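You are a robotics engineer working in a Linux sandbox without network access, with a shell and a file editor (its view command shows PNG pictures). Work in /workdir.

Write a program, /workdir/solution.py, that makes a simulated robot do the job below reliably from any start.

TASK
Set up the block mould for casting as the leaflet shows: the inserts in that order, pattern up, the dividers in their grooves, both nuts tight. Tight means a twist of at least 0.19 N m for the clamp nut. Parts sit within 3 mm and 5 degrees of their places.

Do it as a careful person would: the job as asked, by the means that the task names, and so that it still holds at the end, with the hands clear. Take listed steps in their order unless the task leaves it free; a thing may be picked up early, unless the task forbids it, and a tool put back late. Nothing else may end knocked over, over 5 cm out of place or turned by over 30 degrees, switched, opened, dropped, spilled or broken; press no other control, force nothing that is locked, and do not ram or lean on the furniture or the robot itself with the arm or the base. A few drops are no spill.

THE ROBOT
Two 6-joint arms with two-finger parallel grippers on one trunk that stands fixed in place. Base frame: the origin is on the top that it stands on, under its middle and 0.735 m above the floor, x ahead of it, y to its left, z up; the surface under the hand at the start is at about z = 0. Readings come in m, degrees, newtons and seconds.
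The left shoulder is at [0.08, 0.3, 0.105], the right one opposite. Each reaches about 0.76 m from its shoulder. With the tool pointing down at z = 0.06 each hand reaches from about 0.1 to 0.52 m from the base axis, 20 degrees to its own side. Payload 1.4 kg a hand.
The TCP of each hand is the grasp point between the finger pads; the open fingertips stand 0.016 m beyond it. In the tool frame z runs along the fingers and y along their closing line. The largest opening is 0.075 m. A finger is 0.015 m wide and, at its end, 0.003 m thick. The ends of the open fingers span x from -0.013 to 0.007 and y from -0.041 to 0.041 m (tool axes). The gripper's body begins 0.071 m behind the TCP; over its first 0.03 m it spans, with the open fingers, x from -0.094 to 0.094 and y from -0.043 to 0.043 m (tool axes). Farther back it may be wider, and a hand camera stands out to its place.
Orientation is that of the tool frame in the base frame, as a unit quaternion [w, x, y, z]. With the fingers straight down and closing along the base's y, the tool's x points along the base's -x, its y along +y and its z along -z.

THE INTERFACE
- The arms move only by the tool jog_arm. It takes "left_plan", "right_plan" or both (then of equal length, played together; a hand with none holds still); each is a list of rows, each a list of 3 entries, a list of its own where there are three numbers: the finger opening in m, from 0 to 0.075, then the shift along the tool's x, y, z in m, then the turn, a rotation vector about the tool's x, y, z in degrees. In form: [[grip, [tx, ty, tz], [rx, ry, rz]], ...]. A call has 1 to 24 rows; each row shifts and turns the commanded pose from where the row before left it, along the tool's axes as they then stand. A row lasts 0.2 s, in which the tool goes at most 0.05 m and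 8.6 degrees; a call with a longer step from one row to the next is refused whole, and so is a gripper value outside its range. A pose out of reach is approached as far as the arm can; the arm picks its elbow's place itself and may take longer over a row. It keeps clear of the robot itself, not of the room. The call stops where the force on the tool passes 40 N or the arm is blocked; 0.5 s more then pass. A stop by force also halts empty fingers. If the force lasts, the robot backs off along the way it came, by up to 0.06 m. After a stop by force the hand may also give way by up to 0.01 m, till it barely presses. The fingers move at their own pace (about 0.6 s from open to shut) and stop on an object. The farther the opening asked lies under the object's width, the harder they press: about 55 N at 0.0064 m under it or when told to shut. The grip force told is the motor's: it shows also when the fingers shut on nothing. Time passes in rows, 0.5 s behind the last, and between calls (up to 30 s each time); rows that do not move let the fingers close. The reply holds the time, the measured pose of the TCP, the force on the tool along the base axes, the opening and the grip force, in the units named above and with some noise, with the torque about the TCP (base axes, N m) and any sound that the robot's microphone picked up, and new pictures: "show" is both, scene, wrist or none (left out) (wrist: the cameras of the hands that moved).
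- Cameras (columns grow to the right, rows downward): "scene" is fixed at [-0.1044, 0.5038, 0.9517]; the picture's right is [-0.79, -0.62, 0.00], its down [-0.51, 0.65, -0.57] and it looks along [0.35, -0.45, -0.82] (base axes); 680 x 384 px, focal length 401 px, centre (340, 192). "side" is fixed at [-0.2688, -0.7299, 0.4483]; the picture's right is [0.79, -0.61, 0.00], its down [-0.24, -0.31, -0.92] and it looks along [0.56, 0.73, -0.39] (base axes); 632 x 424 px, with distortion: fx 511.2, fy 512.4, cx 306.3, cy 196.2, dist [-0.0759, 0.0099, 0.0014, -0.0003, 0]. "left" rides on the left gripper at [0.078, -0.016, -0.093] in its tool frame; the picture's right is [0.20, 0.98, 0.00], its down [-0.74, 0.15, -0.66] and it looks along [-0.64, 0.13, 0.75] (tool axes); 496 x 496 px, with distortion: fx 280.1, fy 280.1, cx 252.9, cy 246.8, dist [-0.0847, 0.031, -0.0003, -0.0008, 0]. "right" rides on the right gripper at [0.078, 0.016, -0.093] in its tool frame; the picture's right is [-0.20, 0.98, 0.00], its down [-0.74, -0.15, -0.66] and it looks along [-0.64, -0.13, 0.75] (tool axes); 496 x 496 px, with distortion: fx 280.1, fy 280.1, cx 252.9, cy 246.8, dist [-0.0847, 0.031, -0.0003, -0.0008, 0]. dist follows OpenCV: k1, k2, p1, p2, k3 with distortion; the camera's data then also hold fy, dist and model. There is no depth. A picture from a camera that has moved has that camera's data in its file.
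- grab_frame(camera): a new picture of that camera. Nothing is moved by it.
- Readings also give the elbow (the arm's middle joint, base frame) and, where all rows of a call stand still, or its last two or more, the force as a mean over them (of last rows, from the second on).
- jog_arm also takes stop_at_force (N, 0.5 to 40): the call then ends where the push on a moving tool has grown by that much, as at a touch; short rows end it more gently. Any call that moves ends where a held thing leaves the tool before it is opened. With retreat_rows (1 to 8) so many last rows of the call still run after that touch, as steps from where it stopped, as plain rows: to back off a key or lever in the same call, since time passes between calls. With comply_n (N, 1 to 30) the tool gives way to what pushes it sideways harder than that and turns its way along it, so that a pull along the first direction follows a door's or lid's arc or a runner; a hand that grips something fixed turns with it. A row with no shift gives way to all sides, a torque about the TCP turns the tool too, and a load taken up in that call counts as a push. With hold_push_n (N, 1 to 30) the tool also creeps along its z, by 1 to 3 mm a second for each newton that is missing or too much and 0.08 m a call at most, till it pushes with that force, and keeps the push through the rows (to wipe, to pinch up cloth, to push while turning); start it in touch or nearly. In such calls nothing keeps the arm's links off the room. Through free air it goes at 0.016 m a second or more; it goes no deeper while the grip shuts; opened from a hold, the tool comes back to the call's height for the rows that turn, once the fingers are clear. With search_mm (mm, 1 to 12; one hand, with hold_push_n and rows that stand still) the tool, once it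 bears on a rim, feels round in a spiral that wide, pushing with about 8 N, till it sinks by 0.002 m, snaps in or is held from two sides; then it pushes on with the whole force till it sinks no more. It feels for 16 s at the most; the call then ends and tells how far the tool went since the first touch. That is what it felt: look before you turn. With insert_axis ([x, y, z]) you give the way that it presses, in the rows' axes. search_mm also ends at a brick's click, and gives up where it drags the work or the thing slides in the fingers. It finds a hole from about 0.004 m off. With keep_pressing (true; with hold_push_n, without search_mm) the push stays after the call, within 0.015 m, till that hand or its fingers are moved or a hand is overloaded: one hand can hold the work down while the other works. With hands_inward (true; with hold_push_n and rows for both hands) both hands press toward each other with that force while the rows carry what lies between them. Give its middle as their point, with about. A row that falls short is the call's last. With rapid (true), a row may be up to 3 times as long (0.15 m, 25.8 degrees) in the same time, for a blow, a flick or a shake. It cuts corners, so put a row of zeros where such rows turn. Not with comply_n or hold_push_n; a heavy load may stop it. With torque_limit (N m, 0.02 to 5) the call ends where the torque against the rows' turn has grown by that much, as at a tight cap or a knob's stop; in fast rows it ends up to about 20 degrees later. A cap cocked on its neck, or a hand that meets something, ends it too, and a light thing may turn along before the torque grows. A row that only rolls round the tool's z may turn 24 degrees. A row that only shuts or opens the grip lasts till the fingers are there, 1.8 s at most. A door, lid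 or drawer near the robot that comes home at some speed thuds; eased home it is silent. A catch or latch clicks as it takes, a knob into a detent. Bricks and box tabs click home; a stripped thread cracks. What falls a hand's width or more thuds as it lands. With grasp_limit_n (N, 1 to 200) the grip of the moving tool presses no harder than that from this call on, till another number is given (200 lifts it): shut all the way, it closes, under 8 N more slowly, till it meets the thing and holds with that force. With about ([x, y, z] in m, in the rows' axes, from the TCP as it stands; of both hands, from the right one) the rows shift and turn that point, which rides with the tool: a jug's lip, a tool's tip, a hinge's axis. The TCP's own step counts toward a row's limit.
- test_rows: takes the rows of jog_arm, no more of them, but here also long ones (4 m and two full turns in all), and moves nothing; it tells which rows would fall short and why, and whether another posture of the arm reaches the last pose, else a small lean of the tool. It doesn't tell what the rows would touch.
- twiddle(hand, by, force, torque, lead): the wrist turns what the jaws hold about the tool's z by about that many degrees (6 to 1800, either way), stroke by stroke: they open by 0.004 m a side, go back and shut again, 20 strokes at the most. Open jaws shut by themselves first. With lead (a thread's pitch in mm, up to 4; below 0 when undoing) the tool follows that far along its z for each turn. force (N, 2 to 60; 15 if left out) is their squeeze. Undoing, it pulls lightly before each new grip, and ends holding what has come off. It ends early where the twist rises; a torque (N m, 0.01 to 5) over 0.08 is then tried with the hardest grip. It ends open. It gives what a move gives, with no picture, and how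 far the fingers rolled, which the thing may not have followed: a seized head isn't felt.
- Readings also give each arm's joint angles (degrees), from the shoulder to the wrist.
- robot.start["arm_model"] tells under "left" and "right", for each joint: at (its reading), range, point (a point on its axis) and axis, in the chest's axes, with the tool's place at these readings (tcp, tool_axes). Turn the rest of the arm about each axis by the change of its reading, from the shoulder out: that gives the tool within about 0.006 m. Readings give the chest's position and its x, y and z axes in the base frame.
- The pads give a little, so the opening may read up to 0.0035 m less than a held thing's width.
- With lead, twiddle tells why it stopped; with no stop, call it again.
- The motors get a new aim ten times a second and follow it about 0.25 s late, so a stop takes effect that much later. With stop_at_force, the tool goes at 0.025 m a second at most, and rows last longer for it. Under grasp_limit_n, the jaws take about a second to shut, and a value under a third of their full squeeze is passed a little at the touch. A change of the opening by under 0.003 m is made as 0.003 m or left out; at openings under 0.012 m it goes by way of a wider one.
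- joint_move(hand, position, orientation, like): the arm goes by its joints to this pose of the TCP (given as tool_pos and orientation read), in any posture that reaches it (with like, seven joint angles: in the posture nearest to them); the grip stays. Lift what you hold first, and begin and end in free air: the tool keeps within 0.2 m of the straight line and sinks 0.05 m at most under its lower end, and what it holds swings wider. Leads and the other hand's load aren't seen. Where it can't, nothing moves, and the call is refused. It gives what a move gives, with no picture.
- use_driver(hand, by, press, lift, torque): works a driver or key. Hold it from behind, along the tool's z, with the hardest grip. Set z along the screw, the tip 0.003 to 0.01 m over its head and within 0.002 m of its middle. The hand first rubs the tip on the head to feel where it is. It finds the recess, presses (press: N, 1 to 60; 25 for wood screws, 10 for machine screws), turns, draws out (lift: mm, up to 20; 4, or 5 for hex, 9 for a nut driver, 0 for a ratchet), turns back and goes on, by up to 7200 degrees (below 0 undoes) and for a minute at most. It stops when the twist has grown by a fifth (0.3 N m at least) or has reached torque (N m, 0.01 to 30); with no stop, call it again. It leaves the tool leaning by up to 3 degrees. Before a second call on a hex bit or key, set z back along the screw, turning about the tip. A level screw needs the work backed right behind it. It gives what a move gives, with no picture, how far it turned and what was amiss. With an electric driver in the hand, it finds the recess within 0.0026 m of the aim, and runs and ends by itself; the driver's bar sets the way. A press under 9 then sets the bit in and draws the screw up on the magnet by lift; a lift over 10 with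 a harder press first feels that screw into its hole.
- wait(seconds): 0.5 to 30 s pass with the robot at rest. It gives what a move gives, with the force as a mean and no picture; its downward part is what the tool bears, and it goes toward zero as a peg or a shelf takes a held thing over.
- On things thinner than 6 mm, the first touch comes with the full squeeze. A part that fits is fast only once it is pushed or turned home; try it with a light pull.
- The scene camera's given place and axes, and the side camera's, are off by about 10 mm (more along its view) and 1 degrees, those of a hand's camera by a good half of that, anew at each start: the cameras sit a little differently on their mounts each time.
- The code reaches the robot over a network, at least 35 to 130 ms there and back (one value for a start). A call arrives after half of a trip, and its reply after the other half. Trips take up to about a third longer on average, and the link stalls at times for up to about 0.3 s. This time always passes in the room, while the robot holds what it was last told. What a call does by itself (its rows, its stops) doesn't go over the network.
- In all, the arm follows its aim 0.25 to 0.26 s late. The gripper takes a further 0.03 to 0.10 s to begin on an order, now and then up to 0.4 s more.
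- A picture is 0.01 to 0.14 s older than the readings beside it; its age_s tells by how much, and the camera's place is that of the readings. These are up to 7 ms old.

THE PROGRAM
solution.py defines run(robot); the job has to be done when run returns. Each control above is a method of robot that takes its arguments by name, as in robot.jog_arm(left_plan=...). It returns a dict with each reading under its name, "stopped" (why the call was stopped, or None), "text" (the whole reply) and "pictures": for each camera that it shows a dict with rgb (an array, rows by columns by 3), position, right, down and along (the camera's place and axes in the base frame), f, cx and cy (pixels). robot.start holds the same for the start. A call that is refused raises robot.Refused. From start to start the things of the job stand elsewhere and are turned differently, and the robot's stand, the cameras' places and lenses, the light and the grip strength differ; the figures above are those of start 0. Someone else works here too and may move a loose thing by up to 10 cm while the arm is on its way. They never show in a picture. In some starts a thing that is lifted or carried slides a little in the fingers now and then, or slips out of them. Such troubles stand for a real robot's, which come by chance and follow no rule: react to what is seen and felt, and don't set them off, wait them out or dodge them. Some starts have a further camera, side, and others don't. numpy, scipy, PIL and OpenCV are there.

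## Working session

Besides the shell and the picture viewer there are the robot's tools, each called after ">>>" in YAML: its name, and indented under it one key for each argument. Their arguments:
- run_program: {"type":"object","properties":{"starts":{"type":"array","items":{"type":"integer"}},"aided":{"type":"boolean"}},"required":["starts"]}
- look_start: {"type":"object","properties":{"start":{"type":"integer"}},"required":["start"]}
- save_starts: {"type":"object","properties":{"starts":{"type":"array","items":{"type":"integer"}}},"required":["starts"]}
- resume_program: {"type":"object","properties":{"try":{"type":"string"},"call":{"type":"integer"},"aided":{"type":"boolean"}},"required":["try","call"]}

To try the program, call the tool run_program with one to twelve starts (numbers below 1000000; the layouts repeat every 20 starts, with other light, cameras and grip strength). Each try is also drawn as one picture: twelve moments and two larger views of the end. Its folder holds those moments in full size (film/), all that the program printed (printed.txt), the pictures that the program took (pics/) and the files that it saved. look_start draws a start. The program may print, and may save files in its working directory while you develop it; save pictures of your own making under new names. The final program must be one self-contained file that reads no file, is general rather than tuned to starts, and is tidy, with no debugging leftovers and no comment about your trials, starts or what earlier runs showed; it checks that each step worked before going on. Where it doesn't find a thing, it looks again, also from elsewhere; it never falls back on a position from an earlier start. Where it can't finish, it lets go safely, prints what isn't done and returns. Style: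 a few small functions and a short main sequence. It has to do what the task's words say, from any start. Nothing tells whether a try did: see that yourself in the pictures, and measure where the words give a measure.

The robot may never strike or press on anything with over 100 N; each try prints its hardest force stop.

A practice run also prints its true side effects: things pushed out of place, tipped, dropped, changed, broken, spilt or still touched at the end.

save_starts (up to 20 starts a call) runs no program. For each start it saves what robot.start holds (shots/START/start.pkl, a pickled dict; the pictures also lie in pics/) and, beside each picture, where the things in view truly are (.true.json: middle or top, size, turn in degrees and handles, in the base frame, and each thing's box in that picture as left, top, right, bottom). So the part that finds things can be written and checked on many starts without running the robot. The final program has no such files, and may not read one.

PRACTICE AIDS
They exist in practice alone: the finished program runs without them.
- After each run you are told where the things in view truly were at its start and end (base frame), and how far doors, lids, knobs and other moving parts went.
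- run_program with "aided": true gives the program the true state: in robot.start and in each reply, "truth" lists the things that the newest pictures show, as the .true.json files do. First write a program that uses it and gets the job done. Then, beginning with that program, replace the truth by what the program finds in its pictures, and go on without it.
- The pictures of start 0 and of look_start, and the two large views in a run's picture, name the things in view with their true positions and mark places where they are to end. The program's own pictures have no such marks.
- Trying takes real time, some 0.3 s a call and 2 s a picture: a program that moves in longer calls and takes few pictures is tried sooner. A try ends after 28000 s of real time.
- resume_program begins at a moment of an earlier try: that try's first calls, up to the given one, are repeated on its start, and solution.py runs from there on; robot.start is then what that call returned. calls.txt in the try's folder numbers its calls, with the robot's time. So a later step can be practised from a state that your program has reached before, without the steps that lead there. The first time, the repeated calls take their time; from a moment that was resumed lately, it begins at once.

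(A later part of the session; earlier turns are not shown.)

```bash
cd /workdir; cat src/f_cell.py src/f_search.py
```

```text
# ---------------------------------------------------------------- the workplace

class Part:
    def __init__(self, kind, pose, fit=0.0):
        self.kind, self.pose, self.fit, self.placed = kind, pose, fit, False

    @property
    def shape(self):
        return self.kind.shape.at(self.pose)

    @property
    def middle(self):
        return (self.pose @ self.kind.middle)[:3, 3]


class Cell:
    """The two arms and all that is known of the things before them."""

    def __init__(self, robot):
        self.arms = [Arm(robot, side) for side in ("left", "right")]
        self.plate = self.board = self.working = self.hold = None
        self.parts, self.failures, self.phantoms, self.stands = [], [], [], []
        DEV.cell = self  #dev

    def spare(self, kind):
        return [part for part in self.parts if part.kind is kind and not part.placed]

    def missing(self, kind):
        return kind.count - sum(part.kind is kind for part in self.parts)

    def mould(self):
        return sum((part.shape for part in self.parts if part.placed), PLATE.at(self.plate))

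    def fixture(self):
        """What the cameras take their bearings from. Once work on the plate begins, it may shift on the board."""
        board = (SLAB + FITTINGS).at(self.board)
        return self.mould() + (board.bare() if any(part.placed for part in self.parts) else board)

    def loose(self, without=None):
        return sum((part.shape.bare() for part in self.parts if part is not without and not part.placed), Shape())

    def hiders(self, without=None):
        return self.fixture().bare() + self.loose(without)

    def furniture(self):
        """The table, the robot's mast and feet, and the space behind the board where the leaflet stands."""
        mast = np.mean([arm.stand - arm.foot for arm in self.arms], 0)
        shape = box((-300, 1000), (-900, 1100), (-50, 0), 500).bare() + drum(*mast / MM, (0, 300), 50).bare()
        for arm in self.arms:
            shape += drum(*arm.stand / MM, (0, 120), 36).bare()
        if self.plate is not None:
            corners = [(x, y, z) for x, z in ((222, -21), (345, 260), (500, 260), (500, -21)) for y in (-310, 230)]
            shape += solid(corners, 100).at(self.board)
        return shape

    def obstacles(self, without=None):
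        known = Shape() if self.plate is None else self.hiders(without)
        return self.furniture() + known

    def look(self, arm):
        """A picture; where it shows the mould well, the arm learns from it."""
        view = arm.picture()
        if self.plate is None or look_up(view.inside, view.pixels(carry(self.plate, PLATE.dots))).mean() < 0.3:
            return view
        for doubt in [spread(3, 3, 3, 1, 1, 1), spread(8, 8, 8, 2.5, 2.5, 2.5)][len(arm.sightings) < 3:]:
            match = Match(view, self.fixture(), arm.pose, doubt, self.loose())
            DEV.match(view, "fixture", match, self.fixture().at(match.motion), self.loose())  #dev
            if match.share > 0.5 and match.count > 80 and match.doubt[:3].max() < 1.5 * MM:
                view.move(inv(match.motion))
                arm.learn(view.camera)
                view.located = True
                break
        return view


def gap(shape, poses, obstacles):
    """The least distance between a shape at any of the poses and the obstacles."""
    least = 1.0
    reach = norm(shape.dots, axis=1).max() + 0.03
    for pose in np.reshape(poses, (-1, 4, 4)):
        near = obstacles.near(pose[:3, 3], reach)
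        least = min(least, near.distance(carry(pose, shape.dots)).min(), shape.distance(carry(inv(pose), near.dots)).min(initial=1))
    return least


# ---------------------------------------------------------------- travelling

def raised(arm, joints, body, height):
    """The joints for the hand lifted till all of it is above a height; it leans back where it has to."""
    pose = arm.pose_at(joints)
    swing = place_of(pose) @ turn("z", joints[0])
    leaned = swing @ turn("y", -np.arange(0, 45, 3)) @ inv(swing) @ pose
    rise = np.maximum(height - carry(leaned, body.dots)[..., 2].min(1), 0)
    options = arm.solve(shift(z=rise) @ leaned)
    return next((option for option in options if arm.margin(option) > 0), joints)


def travel(cell, arm, goal, held=None):
    """Moves to the joints, over the things on the board where the direct way is not clear."""
    if cell.working not in (None, arm):
        park(cell, cell.working)
    if cell.working is not arm:
        arm.command = None
    cell.working, body = arm, arm.body(max(arm.grip, arm.opening))
    if held:
        body += held.shape.bare().at(inv(arm.pose))
    obstacles, ways = cell.obstacles(held), []
    for height, drawn_in in ((-1, 0), (0.075, 0), (0.1, 0), (0.13, 0), (0.13, 25), (0.2, 25)):
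        ends = [raised(arm, joints, body, height) for joints in (arm.joints, goal)]
        middle = np.clip(np.mean(ends, 0) + np.multiply(drawn_in, [0, -1, 0.6, 0, 0, 0]), LOWEST, HIGHEST)
        count = int(np.abs(ends[1] - ends[0]).max() / 5) + 2
        path = np.r_[np.linspace(ends[0], middle, count), np.linspace(middle, ends[1], count)[1:]]
        ways.append((gap(body, arm.pose_at(path), obstacles), ends, middle))
        if ways[-1][0] > 14 * MM:
            break
    clearance, ends, middle = max(ways, key=lambda way: way[0])
    DEV.log("  travel", arm.side, len(ways), "clear %.0f" % (clearance * 1e3), goal)  #dev
    carried = inv(arm.pose) @ held.pose if held else None
    done = clearance > 2 * MM
    done = done and (np.allclose(ends[0], arm.joints, atol=0.1) or arm.glide(arm.pose_at(ends[0]), step=20 * MM))
    done = done and arm.follow([middle + arm.lag, ends[1] + arm.lag])
    done = done and (np.allclose(ends[1], goal, atol=0.1) or arm.glide(arm.pose_at(goal), step=15 * MM))
    if held:
        held.pose = arm.pose @ carried
    if not done:
        raise Trouble("the way is not clear")


def around(arm, swing, reach, height, yaw, pitch):
    """A hand pose by its bearing (outward is positive) and distance from the arm's foot."""
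    return shift(*arm.stand) @ turn("z", swing * arm.outward) @ shift(reach, 0, height) @ hand_down(yaw * arm.outward, pitch)


def park(cell, arm):
    arm.fix = np.eye(4)
    travel(cell, arm, arm.solve(around(arm, 50, 0.25, 0.2, 0, 15)))
    cell.working = None


def viewpoints(cell, arm, point, distance, yaws=(0, 30, -30, 60, -60, 90, -90)):
    """Reachable joints, the best first, from which the camera has a point in the free half of its picture."""
    bearing = yaw_of(point[:2] - arm.stand)
    body, obstacles = arm.body(WIDE_OPEN), cell.obstacles()
    for pitch, ahead in ((5, 22), (15, 22), (25, 25), (35, 28)):
        for yaw in yaws:
            hand = hand_down(bearing + yaw, pitch)
            eye = point - distance * (hand @ turn("y", -ahead))[:3, 2]
            pose = shift(*eye) @ hand @ inv(place_of(arm.plain_mount))
            if arm.margin(arm.solve(pose)) > 0 and gap(body, pose, obstacles) > 20 * MM:
                yield arm.solve(pose)


# ---------------------------------------------------------------- finding the mould and the loose parts

SURVEY = ([(swing, 0.34, 0.22, 0, 22) for swing in (-45, 0, 45)]
          + [(swing, 0.24, 0.16, -75, 10) for swing in (100, 60, 20, -20, -55)])
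OTHER_VIEWS = ([(swing, 0.3, 0.15, 0, 10) for swing in (70, 25, -20, -60)]
               + [(swing, 0.26, 0.15, 80, 10) for swing in (-85, -50, -10, 30, 70)])
FLOORS = np.r_[PLATE_TOP + np.array([48, 40, 14, 0]) * MM, BOARD_TOP, 0.0]


def patches(mask):
    """The pixels of each connected patch, the largest first."""
    count, labels = cv2.connectedComponents(cv2.morphologyEx(np.uint8(mask), cv2.MORPH_OPEN, np.ones((3, 3))))
    return sorted((np.argwhere(labels == label)[:, ::-1] for label in range(1, count)), key=len, reverse=True)


def plate_in(view, mould):
    """The pose of the mould's base plate, found by its orange strip, or None."""
    matches = []
    for pixels in patches(cv2.morphologyEx(view.tint(BROWN), cv2.MORPH_CLOSE, np.ones((5, 5))) * view.free)[:5]:
        middle, sides, yaw = cv2.minAreaRect(np.float32(view.points_at(pixels, PLATE_TOP)[:, :2]))
        if not (0.17 < max(sides) < 0.35 and min(sides) < 0.11 and norm(middle - view.eye[:2]) < 0.5):
            continue
        for side in np.array([0, 180]) + 90 * (sides[0] > sides[1]):
            guess = shift(*middle, PLATE_TOP) @ turn("z", yaw + side) @ shift(74 * MM - min(sides) / 2)
            for doubt in (spread(8, 8, 20, 3, 3, 3), spread(4, 4, 8, 1.5, 1.5, 1.5)):
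                match = Match(view, mould.at(guess), place_of(guess) @ inv(place_of(view.camera)) @ view.camera, doubt)
                guess = match.motion @ guess
            DEV.match(view, "plate", match, mould.at(guess), Shape())  #dev
            matches.append((match.share * min(1, match.count / 200), guess))
    fit, pose = max(matches, key=lambda entry: entry[0], default=(0, None))
    return pose if fit > 0.65 else None


def go_and_look(cell, arm, joints):
    """A picture from a posture, or None where the arm cannot get there."""
    try:
        if arm.margin(joints) < 0:
            return None
        arm.grip, arm.fix = WIDE_OPEN, np.eye(4)
        travel(cell, arm, joints)
    except Trouble:
        return None
    arm.mount_known = arm.mount_known or arm.find_mount()
    return cell.look(arm)


def views_of(cell, arm, point, ways):
    """For each distance and choice of yaws, the joints for the best view of a point."""
    for distance, yaws in ways:
        yield from itertools.islice(viewpoints(cell, arm, np.asarray(point), distance, yaws), 1)


def sight_plate(cell, arm):
    """Looks over the table till a picture shows the base plate."""
    aims, mould = ([], PLATE) if cell.plate is None else ([cell.plate[:3, 3]], cell.mould().at(inv(cell.plate)))
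    aims += [(x, y * arm.outward, 0) for x in (0.33, 0.45, 0.22) for y in (0.08, -0.08, 0.24)]
    for aim in aims:
        for joints in views_of(cell, arm, aim, [(0.33, (0, 20, -20)), (0.3, (40, -40))]):
            view = go_and_look(cell, arm, joints)
            seen = view and (cell.plate if view.located else plate_in(view, mould))
            if seen is not None:
                return view, seen
    raise Trouble("the mould base was not found")


def nearest_arm(cell, point):
    """The arm to look at a point with; the one at work is favoured."""
    return min(cell.arms, key=lambda arm: norm(point[:2] - arm.stand) - 0.15 * (arm is cell.working))


def level(pose):
    return shift(*pose[:2, 3], PLATE_TOP) @ turn("z", yaw_of(pose[:, 0]))


def find_mould_again(cell):
    """Follows the mould if it has been moved."""
    motion = level(sight_plate(cell, nearest_arm(cell, cell.plate[:3, 3]))[1]) @ inv(cell.plate)
    DEV.log("MOULD", to_step(inv(cell.plate) @ motion @ cell.plate) * U)  #dev
    cell.plate = motion @ cell.plate
    for part in cell.parts:
        part.pose = motion @ part.pose if part.placed else part.pose


def take_bearings(cell, arm):
    """Looks at the base plate from several sides to learn the arm's errors and the colour of grey."""
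    view, seen = sight_plate(cell, arm)
    if cell.plate is None:
        cell.board = cell.plate = level(seen)
    arm.sightings = []
    arm.learn(cell.plate @ inv(seen) @ view.camera)
    bare = carry(seen, np.array([(55, y, 0) for y in range(-110, 111, 10)]) * MM)
    arm.grey = arm.grey + np.clip(np.median(look_up(view.chroma, view.pixels(bare)), 0), -0.08, 0.08)
    ways = [(0.26, (0, 20, -20)), (0.24, (55, 35, 20)), (0.19, (0, 20, -20)), (0.24, (-55, -35, -20))]
    for joints in views_of(cell, arm, cell.plate[:3, 3], ways):
        go_and_look(cell, arm, joints)
    DEV.log("BEARINGS", arm.side, len(arm.sightings), arm.mount_known, arm.errors[:6], arm.errors[12:] * 1e3, arm.grey)  #dev


def guesses(view, kind, tint, middle):
    """For each way the part can lie and each quarter turn, the pose that best fills a patch of its colour."""
    random = np.random.default_rng(0)
    soft = np.where(view.free, cv2.GaussianBlur(tint, None, 1.5), np.float32(0.45))
    dots = kind.shape.dots[random.permutation(len(kind.shape.dots))[:60]]
    found = []
    for rest, quarter in itertools.product(kind.rests, QUARTERS):
        best = np.array([[*middle[:2], quarter]])
        for width in (1, 0.4, 0.15):
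            tries = np.resize(best, (400, 3)) + width * random.uniform(-1, 1, (400, 3)) * [kind.length / 3, kind.length / 3, 45]
            poses = shift(*tries.T[:2], middle[2]) @ turn("z", tries[:, 2]) @ rest
            score = look_up(soft, view.pixels(carry(poses, dots))).mean(1)
            best = tries[np.argsort(-score)[:5]]
        found.append((score.max(), poses[score.argmax()]))
    top = max(score for score, _ in found)
    return [pose for score, pose in found if score > max(0.4, top - 0.15)]


def by_colour(cell, view, kind):
    """The loose parts of a kind that a picture shows, as (pose, fit)."""
    tint, hiders, size = view.tint(kind.colours) * view.free, cell.fixture().bare(), np.sort(np.ptp(kind.shape.dots, axis=0))
    tint[view.covered_by(carry(cell.plate, STRIP.dots), 3)] = 0
    for _ in range(6):
        for pixels in patches(tint)[:1]:
            spots = view.points_at(pixels.mean(0), FLOORS[:, None] + kind.middle[2, 3]) - kind.middle[2, 3] * UP
            spot, fits = next(iter(spots[hiders.distance(spots - MM * UP) < 0]), spots[-1]), []
            distance, before_leaflet = norm(spot - view.eye), (inv(cell.board) @ shift(*spot))[0, 3] < 0.24
            if len(pixels) * (distance / view.focal) ** 2 > 0.2 * size[0] * size[2] and distance < 0.5 and before_leaflet:
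                tilt = 1.5 if kind.length > 0.1 else 9
                fits = [measure(view, kind, pose, spread(3, 3, 3, tilt, tilt, tilt + 1), hiders)
                        for pose in guesses(view, kind, tint, spot)]
            pose, fit = max(fits, key=lambda entry: entry[1], default=(None, 0))
            if fit > 0.45:
                tint[view.covered_by(carry(pose, kind.shape.dots), 3)] = 0
                yield pose, fit
            else:
                tint[tuple(pixels.T[::-1])] = 0


def in_rack(cell, view, kind):
    """The dividers that a picture shows in the slots of the rack or where one was set down, as (pose, fit)."""
    slots = np.array([*cell.board @ shift(RACK_X * MM, np.multiply(RACK_Y, MM), -12 * MM), *cell.stands])
    for index, slot in enumerate(slots):
        if norm(slot[:3, 3] - view.eye) < 0.45 and look_up(view.free, view.pixels(carry(slot, kind.shape.dots))).mean() > 0.9:
            others = sum((kind.shape.bare().at(other) for other in np.delete(slots, index, 0)), cell.fixture().bare())
            pose, fit = measure(view, kind, slot, spread(5, 5, 2, 1, 1, 1.5), others)
            if fit > 0.6:
                yield pose, fit


def take_in(cell, view, kind):
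    """Adds what a picture shows to the known parts; of two sightings of one part the better stays."""
    for pose, fit in (by_colour if kind.colours else in_rack)(cell, view, kind):
        seen = Part(kind, pose, fit - 0.5 * norm(pose[:3, 3] - view.eye))
        fit -= 0.06 * sum(norm(seen.middle - middle) < 25 * MM for other, middle in cell.phantoms if other == kind.name)
        if fit < (0.72 if cell.mould().distance(seen.middle) < 10 * MM else 0.45):
            continue
        same = [part for part in cell.parts if part.kind is kind and part.shape.distance(seen.middle) < 14 * MM]
        DEV.log("  seen v%d" % view.n, kind.name, "%.2f %.2f" % (fit, seen.fit), "tilt %.0f" % tilt_of(pose), len(same), DEV.true(seen))  #dev
        if all(not part.placed and part.fit < seen.fit for part in same):
            cell.parts = [part for part in cell.parts if part not in same] + [seen]
    for part in sorted(cell.spare(kind), key=lambda part: part.fit)[:max(0, -cell.missing(kind))]:
        cell.parts.remove(part)


def survey(cell, arm, kinds, stops):
    for joints in stops:
        view = go_and_look(cell, arm, joints)
        for kind in kinds if view else ():
            take_in(cell, view, kind)


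def search(cell, kind, near=None):
    """Looks for the missing parts of a kind: round a point first, then everywhere."""
    arms, stops = cell.arms, []
    if near is not None:
        arm, ways = nearest_arm(cell, near), [(0.26, (0, 25, -25)), (0.26, (60, 40, 80)), (0.26, (-60, -40, -80))]
        arms, stops = sorted(arms, key=lambda other: other is not arm), [(arm, joints) for joints in views_of(cell, arm, near, ways)]
    for arm in arms:
        postures = [arm.solve(around(arm, *stop)) for stop in SURVEY + OTHER_VIEWS]
        if near is not None:
            postures.sort(key=lambda joints: norm(carry(arm.pose_at(joints), np.array([[-0.02, 0, 0.17]])) - near))
        stops += [(arm, joints) for joints in postures]
    for arm, joints in stops:
        if cell.missing(kind):
            survey(cell, arm, [kind], [joints])
    if not cell.spare(kind):
        raise Trouble("no %s was found" % kind.name)


def find_again(cell, part):
    cell.parts = [other for other in cell.parts if other is not part]
    search(cell, part.kind, part.middle)
```

```bash
cd /workdir; cat src/g_plan.py src/h_act.py
```

```text
# ---------------------------------------------------------------- choosing a grasp

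ROOM_TO_GRASP, ROOM_TO_RELEASE = 18 * MM, 2.5 * MM
DETOUR, SAME_GRASP = 12, spread(25, 25, 25, 20, 20, 20)
Move = collections.namedtuple("Move", "arm grasp target direct")
BULGES = np.array([(x, y, z) for x, z in ((-94, -60), (100, -100)) for y in (-40, 40)]) * MM


def grounded(cell, part):
    """The measured pose of a part, raised out of the table and the board where it has sunk in."""
    poses = shift(z=np.arange(16) * MM) @ part.pose
    depths = (cell.furniture() + SLAB.at(cell.board)).distance(carry(poses, part.kind.shape.dots)).min(1)
    return poses[np.argmax(depths > -MM)]


def strain(arm, poses, lift):
    """How hard hand poses, and the way straight up from them, are on the arm; infinite out of reach."""
    margin = np.minimum(arm.margin(arm.solve(poses)), arm.margin(arm.solve(shift(z=lift) @ poses)))
    off_the_floor = carry(poses, BULGES)[..., 2].min(-1) > 4 * MM
    return np.where((margin > 3) & off_the_floor, 6 / np.maximum(margin, 3), np.inf)


def crowding(arm, pose, opening, obstacles, least=0.3 * MM):
    """How near the hand comes to things at a pose and on the way down to it; infinite where it would touch."""
    room = gap(arm.body(opening), shift(z=np.array([0, 12, 30]) * MM) @ pose, obstacles)
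    return np.inf if room < least else 3 * max(0.0, 1 - room / (7 * MM)) + 2 * max(0.0, -room / MM)


def taking(cell, kind, poses, wanted=True):
    """The cost of grasping a part at poses, by arm and grasp; infinite for those that are not wanted."""
    wanted = np.broadcast_to(wanted, (len(cell.arms), len(kind.grasps)))
    costs = np.full(poses.shape[:-2] + wanted.shape, np.inf)
    for a, arm in enumerate(cell.arms):
        costs[..., a, wanted[a]] = strain(arm, poses[..., None, :, :] @ kind.grasps[wanted[a]], 40 * MM)
    return costs


def seating(cell, kind, goal):
    """The cost of holding a part at its goal, by twin of the goal, arm and grasp."""
    hands, awkward = goal @ kind.twins[:, None] @ kind.grasps, np.where(kind.awkward < TOO_AWKWARD, kind.awkward, np.inf)
    return np.stack([strain(arm, hands, kind.sink + 14 * MM) + awkward for arm in cell.arms], -2)


def mishaps(cell, arm, hand):
    """What it costs that a hand pose is close to the robot's body, or like one that failed before."""
    failed = sum(side == arm.side and norm(to_step(inv(other) @ hand) / SAME_GRASP) < 1 for side, other in cell.failures)
    return 4 * failed + (0 if arm.gets_to(hand, 6 * MM) else 4 if arm.gets_to(hand, -3 * MM) else np.inf)


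def best_move(cell, part, costs, targets, least=0.3 * MM):
    """Of the cheapest carries (by target, arm and grasp), the one that also leaves the hand most room."""
    kind, best = part.kind, (np.inf, None, None, None)
    at_start, at_end, picks, tries = cell.obstacles(), cell.obstacles(part), {}, 0
    for t, a, g in zip(*np.unravel_index(np.argsort(costs, axis=None), costs.shape)):
        if costs[t, a, g] + 0.7 >= best[0] or tries > 400:
            break
        arm, grasp = cell.arms[a], kind.grasps[g]
        if (a, g) not in picks:
            picks[a, g] = crowding(arm, part.pose @ grasp, kind.width + ROOM_TO_GRASP, at_start, least)
            picks[a, g] += mishaps(cell, arm, part.pose @ grasp) if costs[t, a, g] + picks[a, g] < best[0] else 0
        cost = costs[t, a, g] + picks[a, g]
        if cost < best[0]:
            cost, tries = cost + crowding(arm, targets[t] @ grasp, kind.width + ROOM_TO_RELEASE, at_end), tries + 1
        if cost < best[0] and arm.gets_to(targets[t] @ grasp, 6 * MM):
            best = cost, arm, grasp, targets[t]
    return best


def direct_move(cell, part, goal):
    return best_move(cell, part, taking(cell, part.kind, part.pose) + seating(cell, part.kind, goal), goal @ part.kind.twins)


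def detour(cell, part, goal):
    """The best carry to a free place on the board from which the goal can be reached. A nut rights itself there."""
    kind, taken = part.kind, cell.loose(part) + PLATE.at(cell.plate) + FITTINGS.at(cell.board)
    first, last, costs, targets = taking(cell, kind, part.pose), seating(cell, kind, goal).min(0), [], []
    for x, y, yaw in itertools.product(range(-120, 161, 40), range(-360, 361, 60), range(0, 360, 30)):
        spot = cell.board @ shift(x * MM, y * MM, -12 * MM) @ turn("z", yaw)
        footprint = carry(spot, carry(kind.rests[0], kind.shape.dots[::3]) * [1, 1, 0])
        on_board = SLAB.distance(carry(inv(cell.board), footprint) - 4 * MM * UP).max() < 0
        if on_board and taken.distance(footprint + 4 * MM * UP).min() > 22 * MM:
            onward = (taking(cell, kind, spot @ kind.rests[0], last < np.inf) + last).min()
            for lean in (0, 22, -22, 90) if kind is NUT and tilt_of(part.pose) > 30 else (0,):
                targets.append(spot @ kind.leaning(lean))
                there = taking(cell, kind, targets[-1], first < np.inf)
                costs.append(first + there + kind.awkward / 2 + onward + DETOUR * (lean == 90))
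    return best_move(cell, part, np.reshape(costs, (-1,) + first.shape), targets, least=-7 * MM)


def choose(cell, kind, goals):
    """A part and a move for the first of the goals; if possible, such that the other parts fit the other goals."""
    parts = cell.spare(kind)
    for part in parts:
        part.pose = grounded(cell, part)
    costs = [[min(DETOUR, (taking(cell, kind, part.pose) + seating(cell, kind, goal)).min()) for part in parts]
             for goal in goals[:len(parts)]]
    parts.insert(0, parts.pop(linear_sum_assignment(costs)[1][0]))
    for planner, part in itertools.product((direct_move, detour), parts):
        _, arm, grasp, target = planner(cell, part, goals[0])
        if arm:
            return part, Move(arm, grasp, target, planner is direct_move)
    return parts[0], None


# ---------------------------------------------------------------- a part in the hand

THREAD_BEGINS = 6.5 * MM
TIPS = np.array([[0, -0.02, 0.016], [0, 0.02, 0.016]])


class Hold:
    """A part between the fingers. The pads leave it free only to slide along them and to pivot."""

    def __init__(self, cell, arm, part, grasp):
        self.cell, self.arm, self.part, self.tries = cell, arm, part, 0
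        self.grasp = grasp @ FINGERTIP @ turn("x", np.degrees(np.arcsin(grasp[2, 1]))) @ inv(FINGERTIP)
        self.expected = self.in_hand = self.squared(inv(arm.pose) @ part.pose)
        self.origin = arm.joints, self.in_hand

    def squared(self, in_hand):
        return from_step(to_step(in_hand @ self.grasp) * [1, 0, 1, 0, 1, 0]) @ inv(self.grasp)

    @property
    def pose(self):
        self.part.pose = self.arm.pose @ self.in_hand
        return self.part.pose

    def hand_for(self, poses):
        return poses @ inv(self.in_hand)

    @property
    def firm(self):
        return self.arm.grip == 0 and -4.5 * MM < self.arm.opening - self.part.kind.width < 2 * MM

    def check(self, moved=True):
        if not self.firm:
            raise Trouble("the %s is not in the fingers" % self.part.kind.name)
        if not moved:
            raise Trouble("the arm was stopped")

    def glance(self, touched=False):
        """Measures where the part is, in the hand and against the mould."""
        arm, kind, squash = self.arm, self.part.kind, np.eye(4)
        self.part.pose, view = self.pose, self.cell.look(arm)
        if kind in INSERTS:
            closing = self.in_hand[1, :3]
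            squash[:3, :3] += ((arm.opening + 0.7 * MM) / kind.width - 1) * np.outer(closing, closing)
        fits = []
        for slide, pivot in ((1.2, 4 if touched else 1.2), (5, 7)):
            pose, fit = measure(view, kind, arm.pose @ self.expected @ squash, spread(slide, 0.25, slide * 0.7, 0.3, pivot, 0.3),
                                self.cell.hiders(self.part), arm.pose @ PADS)
            fits.append((fit, inv(arm.pose) @ pose @ inv(squash)))
        slid = fits[1][0] > fits[0][0] + 0.08
        self.fit, self.in_hand = fits[1] if slid else fits[0]
        if slid or touched:
            self.expected = self.squared(self.in_hand)
        self.pose  #dev
        DEV.log("   held fit %.2f %.2f" % (fits[0][0], fits[1][0]), "v%d" % view.n, int(view.located), to_step(self.in_hand @ self.grasp) * U, DEV.true(self.part))  #dev
        return view

    def carry_to(self, pose):
        self.part.pose = self.pose
        travel(self.cell, self.arm, self.arm.reach(self.hand_for(pose)), self.part)
        self.check()

    def align(self, pose, tolerance):
        """Brings the part, by eye, to a pose in free air."""
        dots = self.part.kind.shape.dots
        for _ in range(4):
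            if not self.glance().located and not self.glance().located:
                raise Trouble("the mould is not where it was")
            points, hand = carry(self.in_hand, dots[dots[:, 2] < MM]), self.hand_for(pose)
            miss = self.arm.miss(hand, points, 0.3)
            DEV.log("  off", to_step(inv(pose) @ self.pose) * U, miss * 1e3)  #dev
            if miss < 1.3 * tolerance:
                break
            if miss > 3 * MM:
                self.arm.glide(hand)
            self.arm.settle(hand, points, tolerance, 2, 0.3)
            self.check()

    def height(self, target):
        return (inv(target) @ self.pose)[2, 3]

    def work_down(self, target, sway, until=0.0):
        """Sways the part down toward the target in short pushes. False where it is stuck above it."""
        stuck = 0
        while stuck < 4:
            before = self.height(target)
            push = (6 + 3 * stuck) * MM
            ends = shift(z=np.array([before, before - push])) @ self.hand_for(target)
            self.check(self.arm.shimmy(ends, shift(z=before) @ target, sway * (1 + 0.4 * stuck), push / 7.5))
            after = self.height(target)
            DEV.log("   down", stuck, to_step(inv(target) @ self.pose) * U, self.arm.reply[self.arm.side + "_contact_force"])  #dev
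            stuck = stuck + 1 if before - after < 2 * MM else 0
            if after < until - 4 * MM or stuck and after < until + 4 * MM:
                return True
        return False

    def let_go(self):
        arm = self.arm
        arm.relax()
        self.part.pose = self.pose
        arm.set_grip(min(self.part.kind.width + 12 * MM, 54 * MM))
        arm.glide(shift(z=35 * MM) @ arm.pose)

    def set_down(self, target):
        thin, over = self.part.kind is DIVIDER, shift(z=22 * MM) @ target
        self.carry_to(over)
        self.arm.settle(self.hand_for(over), TIPS, (1 if thin else 4) * MM, 3, 0.3)
        self.work_down(target, spread(0, 1.2 * thin, 0, 0, 0, 0), until=-2 * MM)
        self.let_go()

    def put_back(self):
        self.set_down(self.arm.pose_at(self.origin[0]) @ self.origin[1])


def inspect(cell, arm, part):
    """Measures a part from above. False if it lies quite otherwise than was thought."""
    kind, view, hiders = part.kind, cell.look(arm), cell.hiders(part)
    tilt = 0.7 if kind.length > 0.055 else 5
    pose, fit = max((measure(view, kind, part.pose, spread(slide, slide, 2.5, tilt, tilt, 2.5), hiders) for slide in (3, 8)),
                    key=lambda entry: entry[1])
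    rivals = [entry for entry in (by_colour(cell, view, kind) if kind.colours else ())
              if kind.shape.at(entry[0]).distance(part.middle) < 12 * MM]
    if kind is RAIL:
        rivals.append(measure(view, kind, pose @ kind.middle @ HALF_TURN @ inv(kind.middle), spread(1, 3, 1, 1, 1, 1), hiders))
    rival, rival_fit = max(rivals, key=lambda entry: entry[1], default=(None, 0))
    DEV.log("  inspect v%d fit %.2f" % (view.n, fit), np.array([entry[1] for entry in rivals]), to_step(inv(part.pose) @ pose) * U)  #dev
    if max(fit, rival_fit) < 0.5:
        raise Trouble("the %s is not where it was" % kind.name)
    same = fit > rival_fit - 0.06
    part.pose = pose if same else rival
    return same


def pick(cell, arm, part, grasp):
    """Takes a part and lifts it. None if a close look calls for another grasp."""
    kind = part.kind

    def above(clearance):
        hand = part.pose @ grasp
        return shift(z=part.shape.dots[:, 2].max() + clearance - (hand @ FINGERTIP)[2, 3]) @ hand

    arm.grip, arm.fix = kind.width + ROOM_TO_GRASP, np.eye(4)
    travel(cell, arm, arm.reach(above(26 * MM)))
    if not inspect(cell, arm, part):
        return None
    arm.glide(above(8 * MM))
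    view = cell.look(arm)
    tilt = 0.5 if kind.length > 0.055 else 2
    part.pose, fit = measure(view, kind, part.pose, spread(2, 2, 1.5, tilt, tilt, 1), cell.hiders(part))
    DEV.log("  pick v%d fit %.2f" % (view.n, fit), "tilt %.0f" % tilt_of(part.pose), DEV.true(part))  #dev
    if fit < 0.5:
        raise Trouble("the %s is not where it was" % kind.name)
    target = part.pose @ grasp
    if arm.miss(above(8 * MM), TIPS, 0) > 3 * MM:
        arm.glide(above(8 * MM))
    if arm.glide(target):
        arm.settle(target, TIPS, 1.8 * MM, 2)
    if arm.miss(target, TIPS) > 5 * MM:
        raise Trouble("the fingers met something")
    hold = cell.hold = Hold(cell, arm, part, grasp)
    arm.set_grip(0.0, grasp_limit_n=kind.squeeze)
    DEV.log("  closed %.1f" % (arm.opening * 1e3), arm.reply[arm.side + "_gripper_force"], to_step(hold.in_hand @ grasp) * U)  #dev
    hold.check()
    hold.check(arm.glide(shift(z=25 * MM) @ arm.pose))
    hold.glance()
    return hold


# ---------------------------------------------------------------- seating the parts

def tipped(corner, x, y, z, about_x, about_y):
    """A part tipped about a bottom corner, so that this is lowest, and shifted; all in millimetres and degrees."""
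    pivot = shift(*np.multiply(corner, MM))
    return pivot @ shift(x * MM, y * MM, z * MM) @ turn("y", about_y) @ turn("x", -about_x) @ inv(pivot)


def seat_insert(hold, goal, target):
    """Dips one corner into the pocket, slides it against both walls and lays the insert flat."""
    over, dipped, slid, flat = (goal @ tipped((24.5, 24.5, 0), aside, aside, z, tilt, tilt) @ inv(goal) @ target
                                for aside, z, tilt in ((-2, 9, 3.5), (-2, 0, 3.5), (4, -1, 3.5), (4, -3, 0)))
    hold.align(over, 1.3 * MM)
    hold.check(hold.arm.glide(*hold.hand_for(np.array([dipped, slid, flat])), step=2 * MM))
    hold.glance(touched=True)
    return hold.height(target) < 2.2 * MM


def seat_on_posts(hold, goal, target):
    """Threads a rail or a bar on its stud and posts. A rail is kept outward, clear of the inserts."""
    sink, sway = hold.part.kind.sink, spread(1.3, 1.3, 0, 0, 0, 0.6)
    outward = shift(2 * MM if hold.part.kind is RAIL else 0)
    hold.align(shift(z=sink + 6 * MM) @ target, 1 * MM)
    return hold.work_down(target, sway, until=sink - 12 * MM) and hold.work_down(target @ outward, sway / 2)


def seat_divider(hold, goal, target):
    """Dips the corner next to the camera between the rails, sways it into its groove and tips the other end in."""
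    near = goal if (inv(goal) @ hold.hand_for(target))[0, 0] > 0 else goal @ HALF_TURN
    over, dipped, slid, level, sunk = (near @ tipped((30, 0, 0), x, 0, z, 0, tilt) @ inv(near) @ target
                                       for x, z, tilt in ((-7, 46, 9), (-5, 32, 9), (4, 32, 9), (3.5, 31, 0), (2, 26, 0)))
    hold.align(over, 1 * MM)
    corner, arm = near @ shift(30 * MM, 0, 40 * MM), hold.arm
    sway = spread(0, 2.3 + 0.6 * hold.tries, 0, 0, 0, 0)
    hold.check(arm.shimmy(hold.hand_for(np.array([over, dipped])), corner, sway, 1 * MM))
    DEV.log("   dipped", to_step(inv(dipped @ shift(30 * MM * np.sign((inv(near) @ target)[0, 0]))) @ hold.pose @ shift(30 * MM * np.sign((inv(near) @ target)[0, 0]))) * U, arm.reply[arm.side + "_contact_force"])  #dev
    hold.check(arm.shimmy(hold.hand_for(np.array([dipped, slid])), corner, sway, 0.4 * MM))
    DEV.log("   slid", to_step(inv(slid @ shift(30 * MM * np.sign((inv(near) @ target)[0, 0]))) @ hold.pose @ shift(30 * MM * np.sign((inv(near) @ target)[0, 0]))) * U, arm.reply[arm.side + "_contact_force"])  #dev
    hold.check(arm.shimmy(hold.hand_for(np.array([slid, level, sunk])), corner, spread(0, 1, 0, 0, 0, 1.5 + 0.5 * hold.tries), 0.8 * MM))
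    hold.glance(touched=True)
    DEV.log("  sunk", DEV.true(hold.part, target))  #dev
    return hold.height(target) < 36 * MM and hold.work_down(target, spread(0.5, 1, 0, 0, 0.5, 0.5))


def seat_nut(hold, goal, target):
    """Slips the nut over the end of its stud, as far as the thread begins."""
    hold.align(shift(z=NUT.sink + 4 * MM) @ target, 0.8 * MM)
    hold.work_down(target, spread(0.8, 0.8, 0, 0, 0, 0), until=THREAD_BEGINS)
    hold.glance(touched=True)
    return hold.height(target) < THREAD_BEGINS + 3 * MM


def seat(hold, goal, target):
    kind = hold.part.kind
    method = {RAIL: seat_on_posts, BAR: seat_on_posts, DIVIDER: seat_divider, NUT: seat_nut}.get(kind, seat_insert)
    over = shift(z=kind.sink + 13 * MM) @ target
    hold.carry_to(over)
    for hold.tries in range(6):
        if method(hold, goal, target):
            return hold.let_go()
        DEV.log("RETRY", kind.name, DEV.true(hold.part, target))  #dev
        hold.check(hold.arm.glide(hold.hand_for(over), step=5 * MM))
        hold.glance(touched=True)
    raise Trouble("the %s does not go in" % kind.name)


def confirm(cell, arm, part, target):
    """Looks whether a part that was let go sits in its place."""
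    kind, view, hiders = part.kind, cell.look(arm), cell.hiders(part)
    target = shift(z=THREAD_BEGINS) @ target if kind is NUT else target
    level, level_fit = measure(view, kind, target, spread(0.6, 0.6, 0.3, 0.05, 0.05, 0.4), hiders)
    part.pose, fit = measure(view, kind, target, spread(1, 1, 2 + kind.sink / MM / 8, 2, 2, 1), hiders)
    proud = carry(inv(target) @ part.pose, kind.shape.dots)[:, 2] - kind.shape.dots[:, 2]
    DEV.log("RESULT", kind.name, "v%d %.2f %.2f proud %.1f" % (view.n, level_fit, fit, proud.max() * 1e3), to_step(inv(target) @ part.pose) * U, DEV.true(part, target))  #dev
    if max(fit, level_fit) < 0.35:
        raise Trouble("the %s is not in its place" % kind.name)
    part.placed = proud.max() < (1.6 if kind in INSERTS else 7) * MM or level_fit > fit - 0.02
    if part.placed:
        part.pose = level if kind in (RAIL, BAR) else target
```

```bash
cd /workdir; cat src/i_nut.py src/z_main.py; cat dev/devlog.py; cat build.py; cat dev/r1.py
```

```text
# ---------------------------------------------------------------- tightening a nut

FIRM_TWIST, AMPLE_TWIST = 0.3, 0.48  # N m as read: the 0.19 that is asked for, the friction of the joints and a margin
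NUT_OPENING = 38 * MM


def best_sweep(cell, nut, goal):
    """The arm and the longest row of hand poses, clockwise about the stud, that it reaches with room to spare."""
    sweeps, obstacles = [], cell.obstacles(nut)
    for arm, pitch in itertools.product(cell.arms, (0, 7, 14, 21, 28, 35)):
        yaws = yaw_of(goal[:2, 3] - arm.stand) + np.arange(88, -89, -8)
        hands = place_of(goal) @ grasps(yaws, [11.5], pitches=[pitch], point=PADS)[0]
        good = (strain(arm, hands, 25 * MM) < 1) & [gap(arm.body(NUT_OPENING), hand, obstacles) > MM for hand in hands]
        runs, count = ndimage.label(good)
        sweeps += [((runs == run).sum() - pitch / 5, arm, hands[runs == run]) for run in range(1, count + 1)]
    if not sweeps:
        raise Trouble("the nut is out of reach")
    return max(sweeps, key=lambda sweep: sweep[0])[1:]


def grip_nut(cell, arm, nut, goal, hand, squeeze):
    """Shuts the fingers on a nut on its stud; returns how high the nut stands above its seat."""
    nut.pose, _ = measure(cell.look(arm), NUT, nut.pose, spread(0.3, 0.3, 0.5, 0.1, 0.1, 0.1), cell.hiders(nut))
    lift = shift(z=np.clip((inv(goal) @ nut.pose)[2, 3], 0, THREAD_BEGINS))
    nut.pose = lift @ goal
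    if arm.miss(lift @ hand, TIPS) > 5 * MM:
        arm.glide(lift @ hand)
    arm.settle(lift @ hand, TIPS, 2.6 * MM, 2)
    arm.set_grip(0.0, grasp_limit_n=squeeze)
    if abs(arm.opening - NUT.width) > 4.5 * MM:
        raise Trouble("the nut is not in the fingers")
    return lift


def wrench(arm, goal, sweep):
    """Turns the gripped nut in small steps till the twist is ample. Returns the twist that it kept up."""
    start, twists = arm.pose, []
    for angle in range(2, min(41, 8 * len(sweep) - 7), 2):
        arm.follow([arm.reach(goal @ turn("z", -angle) @ inv(goal) @ start) + arm.lag] * 2)
        twists.append(arm.reply[arm.side + "_moment"][2])
        if twists[-1] > AMPLE_TWIST:
            break
    DEV.log("   wrench", np.array(twists))  #dev
    return min(sorted(twists)[-3:]) if twists[-1] <= AMPLE_TWIST else twists[-1]


def tighten(cell, nut, goal):
    """Runs a nut down its thread stroke by stroke, and pulls it tight. The fingers may slip before the twist is ample."""
    arm, sweep = best_sweep(cell, nut, goal)
    DEV.log("SWEEP", arm.side, len(sweep), "pitch %.0f" % (180 - tilt_of(sweep[0])))  #dev
    arm.grip, snug, twists = NUT_OPENING, False, []
    travel(cell, arm, arm.reach(shift(z=25 * MM) @ sweep[0]))
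    for _ in range(14 + 500 // len(sweep)):
        lift = grip_nut(cell, arm, nut, goal, sweep[0], 200 if snug else 25)
        hands = lift @ sweep
        if snug:
            twists.append(wrench(arm, goal, sweep))
            snug = twists[-1] > FIRM_TWIST / 2
        elif lift[2, 3] > 3 * MM:
            snug = not arm.glide(*hands[2::2], step=30 * MM, torque_limit=0.2, rapid=True)
        else:
            snug = not arm.glide(*hands[1:], step=20 * MM, torque_limit=0.2)
        DEV.log("  stroke h %.1f" % (lift[2, 3] * 1e3), snug, "%.1f" % (arm.opening * 1e3), arm.reply["time_s"], DEV.true(nut))  #dev
        arm.relax()
        arm.set_grip(NUT_OPENING)
        if twists and twists[-1] > AMPLE_TWIST or len(twists) > 2 and min(twists[-3:]) > FIRM_TWIST:
            arm.glide(shift(z=30 * MM) @ arm.pose)
            if lift[2, 3] < 3.5 * MM:
                return
            raise Trouble("the nut jams above the bar")
        reached = norm(to_step(inv(arm.pose) @ hands)[:, 3:], axis=1).argmin()
        arm.glide(*hands[:reached + 1:2][::-1], step=30 * MM, rapid=True)
    raise Trouble("the nut did not come tight")


# ---------------------------------------------------------------- the job

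STEPS = ([(kind, shift(0, y * MM, -4 * MM)) for kind, y in zip(INSERTS, POCKETS_Y)]
         + [(RAIL, turn("z", side) @ shift(POST_X * MM)) for side in (0, 180)]
         + [(DIVIDER, shift(0, y * MM)) for y in GROOVES_Y]
         + [(kind, shift(x * MM, 0, z * MM)) for kind, z in ((BAR, 40), (NUT, 48)) for x in (POST_X, -POST_X)])


def get_ready(cell):
    for arm in cell.arms:
        park(cell, arm)
    for arm in cell.arms:
        take_bearings(cell, arm)
        survey(cell, arm, KINDS, [arm.solve(around(arm, *stop)) for stop in SURVEY])
    for kind in KINDS:
        search(cell, kind)


def free_hand(cell):
    """After trouble: puts back what is still held, opens the fingers and lifts the hand."""
    arm, hold, cell.hold = cell.working, cell.hold, None
    try:
        if hold and hold.firm:
            hold.put_back()
    except Trouble:
        DEV.log("TROUBLE in putting back")  #dev
        pass
    if arm:
        arm.command, arm.lag = None, np.zeros(6)
        arm.set_grip(min(arm.opening + 10 * MM, WIDE_OPEN))
        arm.follow([raised(arm, arm.joints, arm.body(arm.grip), 0.11) + arm.lag])


def bring(cell, part, move, goal):
    """One attempt to seat a part or, where no grasp allows that, to move it to a better place."""
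    DEV.log("PLAN", part.kind.name, move and (move.direct, move.arm.side, to_step(move.grasp) * U, to_step(move.target) * U))  #dev
    if move is None:
        raise Trouble("the %s cannot be reached" % part.kind.name)
    hold = pick(cell, move.arm, part, move.grasp)
    if hold and move.direct:
        seat(hold, goal, move.target)
        confirm(cell, move.arm, part, move.target)
    elif hold:
        hold.set_down(move.target)
        if part.kind is DIVIDER:
            cell.stands.append(part.pose)
        elif part.kind is NUT:
            find_again(cell, part)


def install(cell, kind, places):
    """Brings a part of a kind to the first of the places, and returns it."""
    for _ in range(12):
        if not cell.spare(kind):
            search(cell, kind)
        goals = cell.plate @ np.array(places)
        part, move = choose(cell, kind, goals)
        pose, middle = part.pose, part.middle
        try:
            bring(cell, part, move, goals[0])
        except Trouble as trouble:
            DEV.log("TROUBLE", trouble, DEV.true(part))  #dev
            cell.failures += [(move.arm.side, pose @ move.grasp)] if move else []
            cell.phantoms.append((kind.name, middle))
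            free_hand(cell)
            find_mould_again(cell)
            find_again(cell, part)
        if part.placed:
            return part
    raise Trouble("the %s could not be placed" % kind.name)


def fasten(cell, nut, place):
    """Tightens a nut. False if it has come off its stud."""
    for _ in range(3):
        nut.placed = False
        try:
            tighten(cell, nut, cell.plate @ place)
            nut.placed = True
            return True
        except Trouble as trouble:
            DEV.log("TROUBLE", trouble, DEV.true(nut))  #dev
            free_hand(cell)
        if measure(cell.look(cell.working), NUT, nut.pose, spread(1, 1, 3, 1, 1, 1), cell.hiders(nut))[1] < 0.3:
            find_again(cell, nut)
            return False
    raise Trouble("the nut could not be tightened")


def work(cell, steps):
    """Does the steps, and strikes each from the list when it is done."""
    for _ in range(len(steps) + 4):
        kind, place = steps[0]
        part = install(cell, kind, [place for other, place in steps if other is kind])
        if kind is not NUT or fasten(cell, part, place):
            steps.pop(0)
        DEV.save(cell, "%d %s" % (len(STEPS) - len(steps), kind.name))  #dev
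        if not steps:
            return
    raise Trouble("the nut does not stay on its stud")


def run(robot):
    cell, steps = Cell(robot), list(STEPS)
    try:
        get_ready(cell)
        DEV.ready(cell)  #dev
        work(cell, steps)
        print("The mould is set up.")
    except (Trouble, robot.Refused) as trouble:
        print("Stopped: %s. Not done: %s." % (trouble, ", ".join(kind.name for kind, _ in steps)))
        free_hand(cell)
    if cell.working:
        park(cell, cell.working)
import pickle,time
class Dev:
    def __init__(s): s.views=[];s.f=None;s.robot=None;s.tag=''
    def log(s,*a):
        if s.f is None: s.f=open('log.txt','w')
        print(*a,file=s.f,flush=True)
    def view(s,arm,view,picture):
        p={k:v for k,v in picture.items() if k!='rgb'}
        view.n=len(s.views)
        cv2.imwrite('v%03d.png'%view.n,picture['rgb'][...,::-1])
        s.views.append(dict(n=view.n,side=arm.side,picture=p,camera=view.camera.copy(),pose=arm.pose,joints=arm.joints,reading=arm.reading,opening=arm.opening,tag=s.tag,plate=s.cell and s.cell.plate,base=s.base,grey=arm.grey,parts=[(KINDS.index(p.kind),p.pose,p.placed) for p in (s.cell.parts if s.cell else [])],truth=s.truth,time=arm.reply['time_s'],errors=arm.errors.copy(),matches=[]))
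        view.rec=s.views[-1]
    quiet=False;truth=None
    frame=np.eye(4);cell=None;base=None
    def true(s,part,ref=None):
        if not s.truth or s.cell is None or s.cell.plate is None: return ''
        ts=[t for t in s.truth if KN.get(t['name']) is part.kind]
        if not ts: return 'TRUE ?'
        F=s.cell.plate@inv(shift(*s.base['centre'][:2],PLATE_TOP)@turn('z',s.base['yaw']+90))
        cs=carry(F,np.array([t['centre'] for t in ts]));i=norm(cs-part.middle,axis=1).argmin();t=ts[i]
        ref=part.pose if ref is None else ref
        c=(ref@part.kind.middle)[:3,3]+[0,0,.0006*(part.kind in INSERTS)]
        yaw=yaw_of((inv(F)@ref)[:,0]);per={RAIL:360,BAR:180,DIVIDER:180}.get(part.kind,90)
        return 'TRUE %s tilt %s'%((s.cell.plate[:3,:3].T@(cs[i]-c)*1e3).round(1),t.get('tilt'))+('' if part.kind is NUT else ' dyaw %.1f'%((t['yaw']-90-yaw+per/2)%per-per/2))
    def ready(s,cell):
        s.log('PLATE',cell.plate[:3,3],yaw_of(cell.plate[:,0]),s.base and s.base['centre'])
        keep,s.truth=s.truth,s.robot.start.get('truth')
        for p in sorted(cell.parts,key=lambda p:p.kind.name): s.log('KNOWN',p.kind.name,'%.2f tilt %.0f'%(p.fit,tilt_of(p.pose)),s.true(p))
        s.truth=keep;s.save(cell,'0 ready')
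    def match(s,view,name,m,shape,hiders):
        if s.quiet or not hasattr(view,'rec') or 'run' in view.rec: return
        L=view.lines(shape,hiders)
        view.rec['matches'].append((name,view.pixels(L.mean(1)).astype(np.float32) if len(L) else np.zeros((0,2)),m.share))
        s.log('   v%d %s n%d %.2f'%(view.n,name,m.count,m.share),m.step*m.spread*U,'+-',m.doubt*U)
    def save(s,cell,name):
        st=dict(plate=cell.plate,parts=[(KINDS.index(p.kind),p.pose,p.fit,p.placed) for p in cell.parts],arms=[{k:v for k,v in vars(a).items() if k not in('robot',)} for a in cell.arms],extra={k:v for k,v in vars(cell).items() if k not in('plate','parts','arms','hold','working')},working=cell.working and cell.arms.index(cell.working))
        pickle.dump(st,open('ck%d.pkl'%s.robot.calls,'wb'));s.log('CHECKPOINT',name,'call',s.robot.calls,'t',max(a.reply['time_s'] for a in cell.arms))
    def restore(s,robot,path):
        st=pickle.load(open(path,'rb'));c=Cell.__new__(Cell);c.plate=st['plate'];c.parts=[];c.arms=[];c.stands=[];vars(c).update(st['extra'])
        for k,pose,fit,placed in st['parts']:
            c.parts.append(Part(KINDS[k],pose,fit));c.parts[-1].placed=placed
        for d in st['arms']:
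            a=Arm.__new__(Arm);vars(a).update(d);a.robot=robot;c.arms.append(a)
        c.hold=None;c.working=None if st['working'] is None else c.arms[st['working']];s.cell=c
        for a in c.arms: a.note(robot.start)
        return c
    def jog(s,arm,rows,options):
        r=arm.reply
        if r['stopped'] or set(options)-{'grasp_limit_n','torque_limit','rapid'}: s.log('  jog',arm.side,len(rows),options,'F',r[arm.side+'_contact_force'],'t',r['time_s'],'|',r['stopped'],' / '.join(l for l in r['text'].splitlines() if not l.startswith(('left_','right_','time_s','chest','truth')))[:500])
        if 'sound' in r['text'] or 'heard' in r['text']: s.log('  SOUND',[l for l in r['text'].splitlines() if 'sound' in l or 'heard' in l])
        if 'out of reach' in r['text']: s.log('  OUT OF REACH',arm.side,arm.joints,[l[55:170] for l in r['text'].splitlines() if 'out of reach' in l])
    def take(s,truth):
        s.truth=truth;s.base=next((t for t in truth if t['name']=='mould base'),s.base)
    def dump(s): pickle.dump(s.views,open('views.pkl','wb'))
DEV=Dev()
np.set_printoptions(precision=2,suppress=True,linewidth=170)
U=np.array([1e3,1e3,1e3,1,1,1])
class Counter:
    def __init__(s,robot): s._r=robot;s.calls=0;s.start=robot.start;s.Refused=robot.Refused;robot.start.get('truth') and (DEV.take(robot.start['truth']),pickle.dump(robot.start['truth'],open('truth.pkl','wb')))
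    def __getattr__(s,n):
        f=getattr(s._r,n)
        def g(**k):
            s.calls+=1;r=f(**k)
            if r.get('truth'): DEV.take(r['truth'])
            return r
        return g
KN={'flower insert':INSERTS[0],'pyramid insert':INSERTS[1],'ring insert':INSERTS[2],'grooved rail':RAIL,'clamp bar':BAR,'clamp nut':NUT,'divider':DIVIDER}
"""build.py [dev main file | final]"""
import sys,glob,re
arg=sys.argv[1] if len(sys.argv)>1 else None
files=sorted(glob.glob('src/[a-y]_*.py'))
s=''.join(open(f).read() for f in files)
if arg=='final':
    s+=open('src/z_main.py').read()
    s=''.join(l for l in s.splitlines(True) if '#dev' not in l)
else:
    s+=open('src/z_main.py').read() if glob.glob('src/z_main.py') else ''
    s+='\n'+open('dev/devlog.py').read()
    if arg: s+='\n'+open(arg).read()
    s+='''
_run=run
def run(robot):
    robot=DEV.robot=Counter(robot)
    try: _run(robot)
    except Exception:
        import traceback;DEV.log(traceback.format_exc());print('EXC')
    finally: DEV.dump()
'''
open('solution.py','w').write(s)
compile(s,'solution.py','exec');print(len(s.splitlines()),'lines')
def run(robot):
    import glob
    t=robot.start['time_s'];best=None
    for f in glob.glob('/workdir/runs/025_start*/log.txt'):
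        for l in open(f):
            if l.startswith('CHECKPOINT') and abs(float(l.split()[-1])-t)<.35:
                ck=f[:-7]+'ck%s.pkl'%l.split()[-3];st=pickle.load(open(ck,'rb'))
                d=sum(norm(np.subtract(a['reply'][a['side']+'_tool_pos'],robot.start[a['side']+'_tool_pos'])) for a in st['arms'])
                if best is None or d<best[0]: best=d,ck,int(l.split()[1])
    DEV.log('RESUME',best);c=DEV.restore(robot,best[1]);k=best[2]
    steps=list(STEPS)[k:(9 if k==5 else 12)]
    work(c,steps)
```

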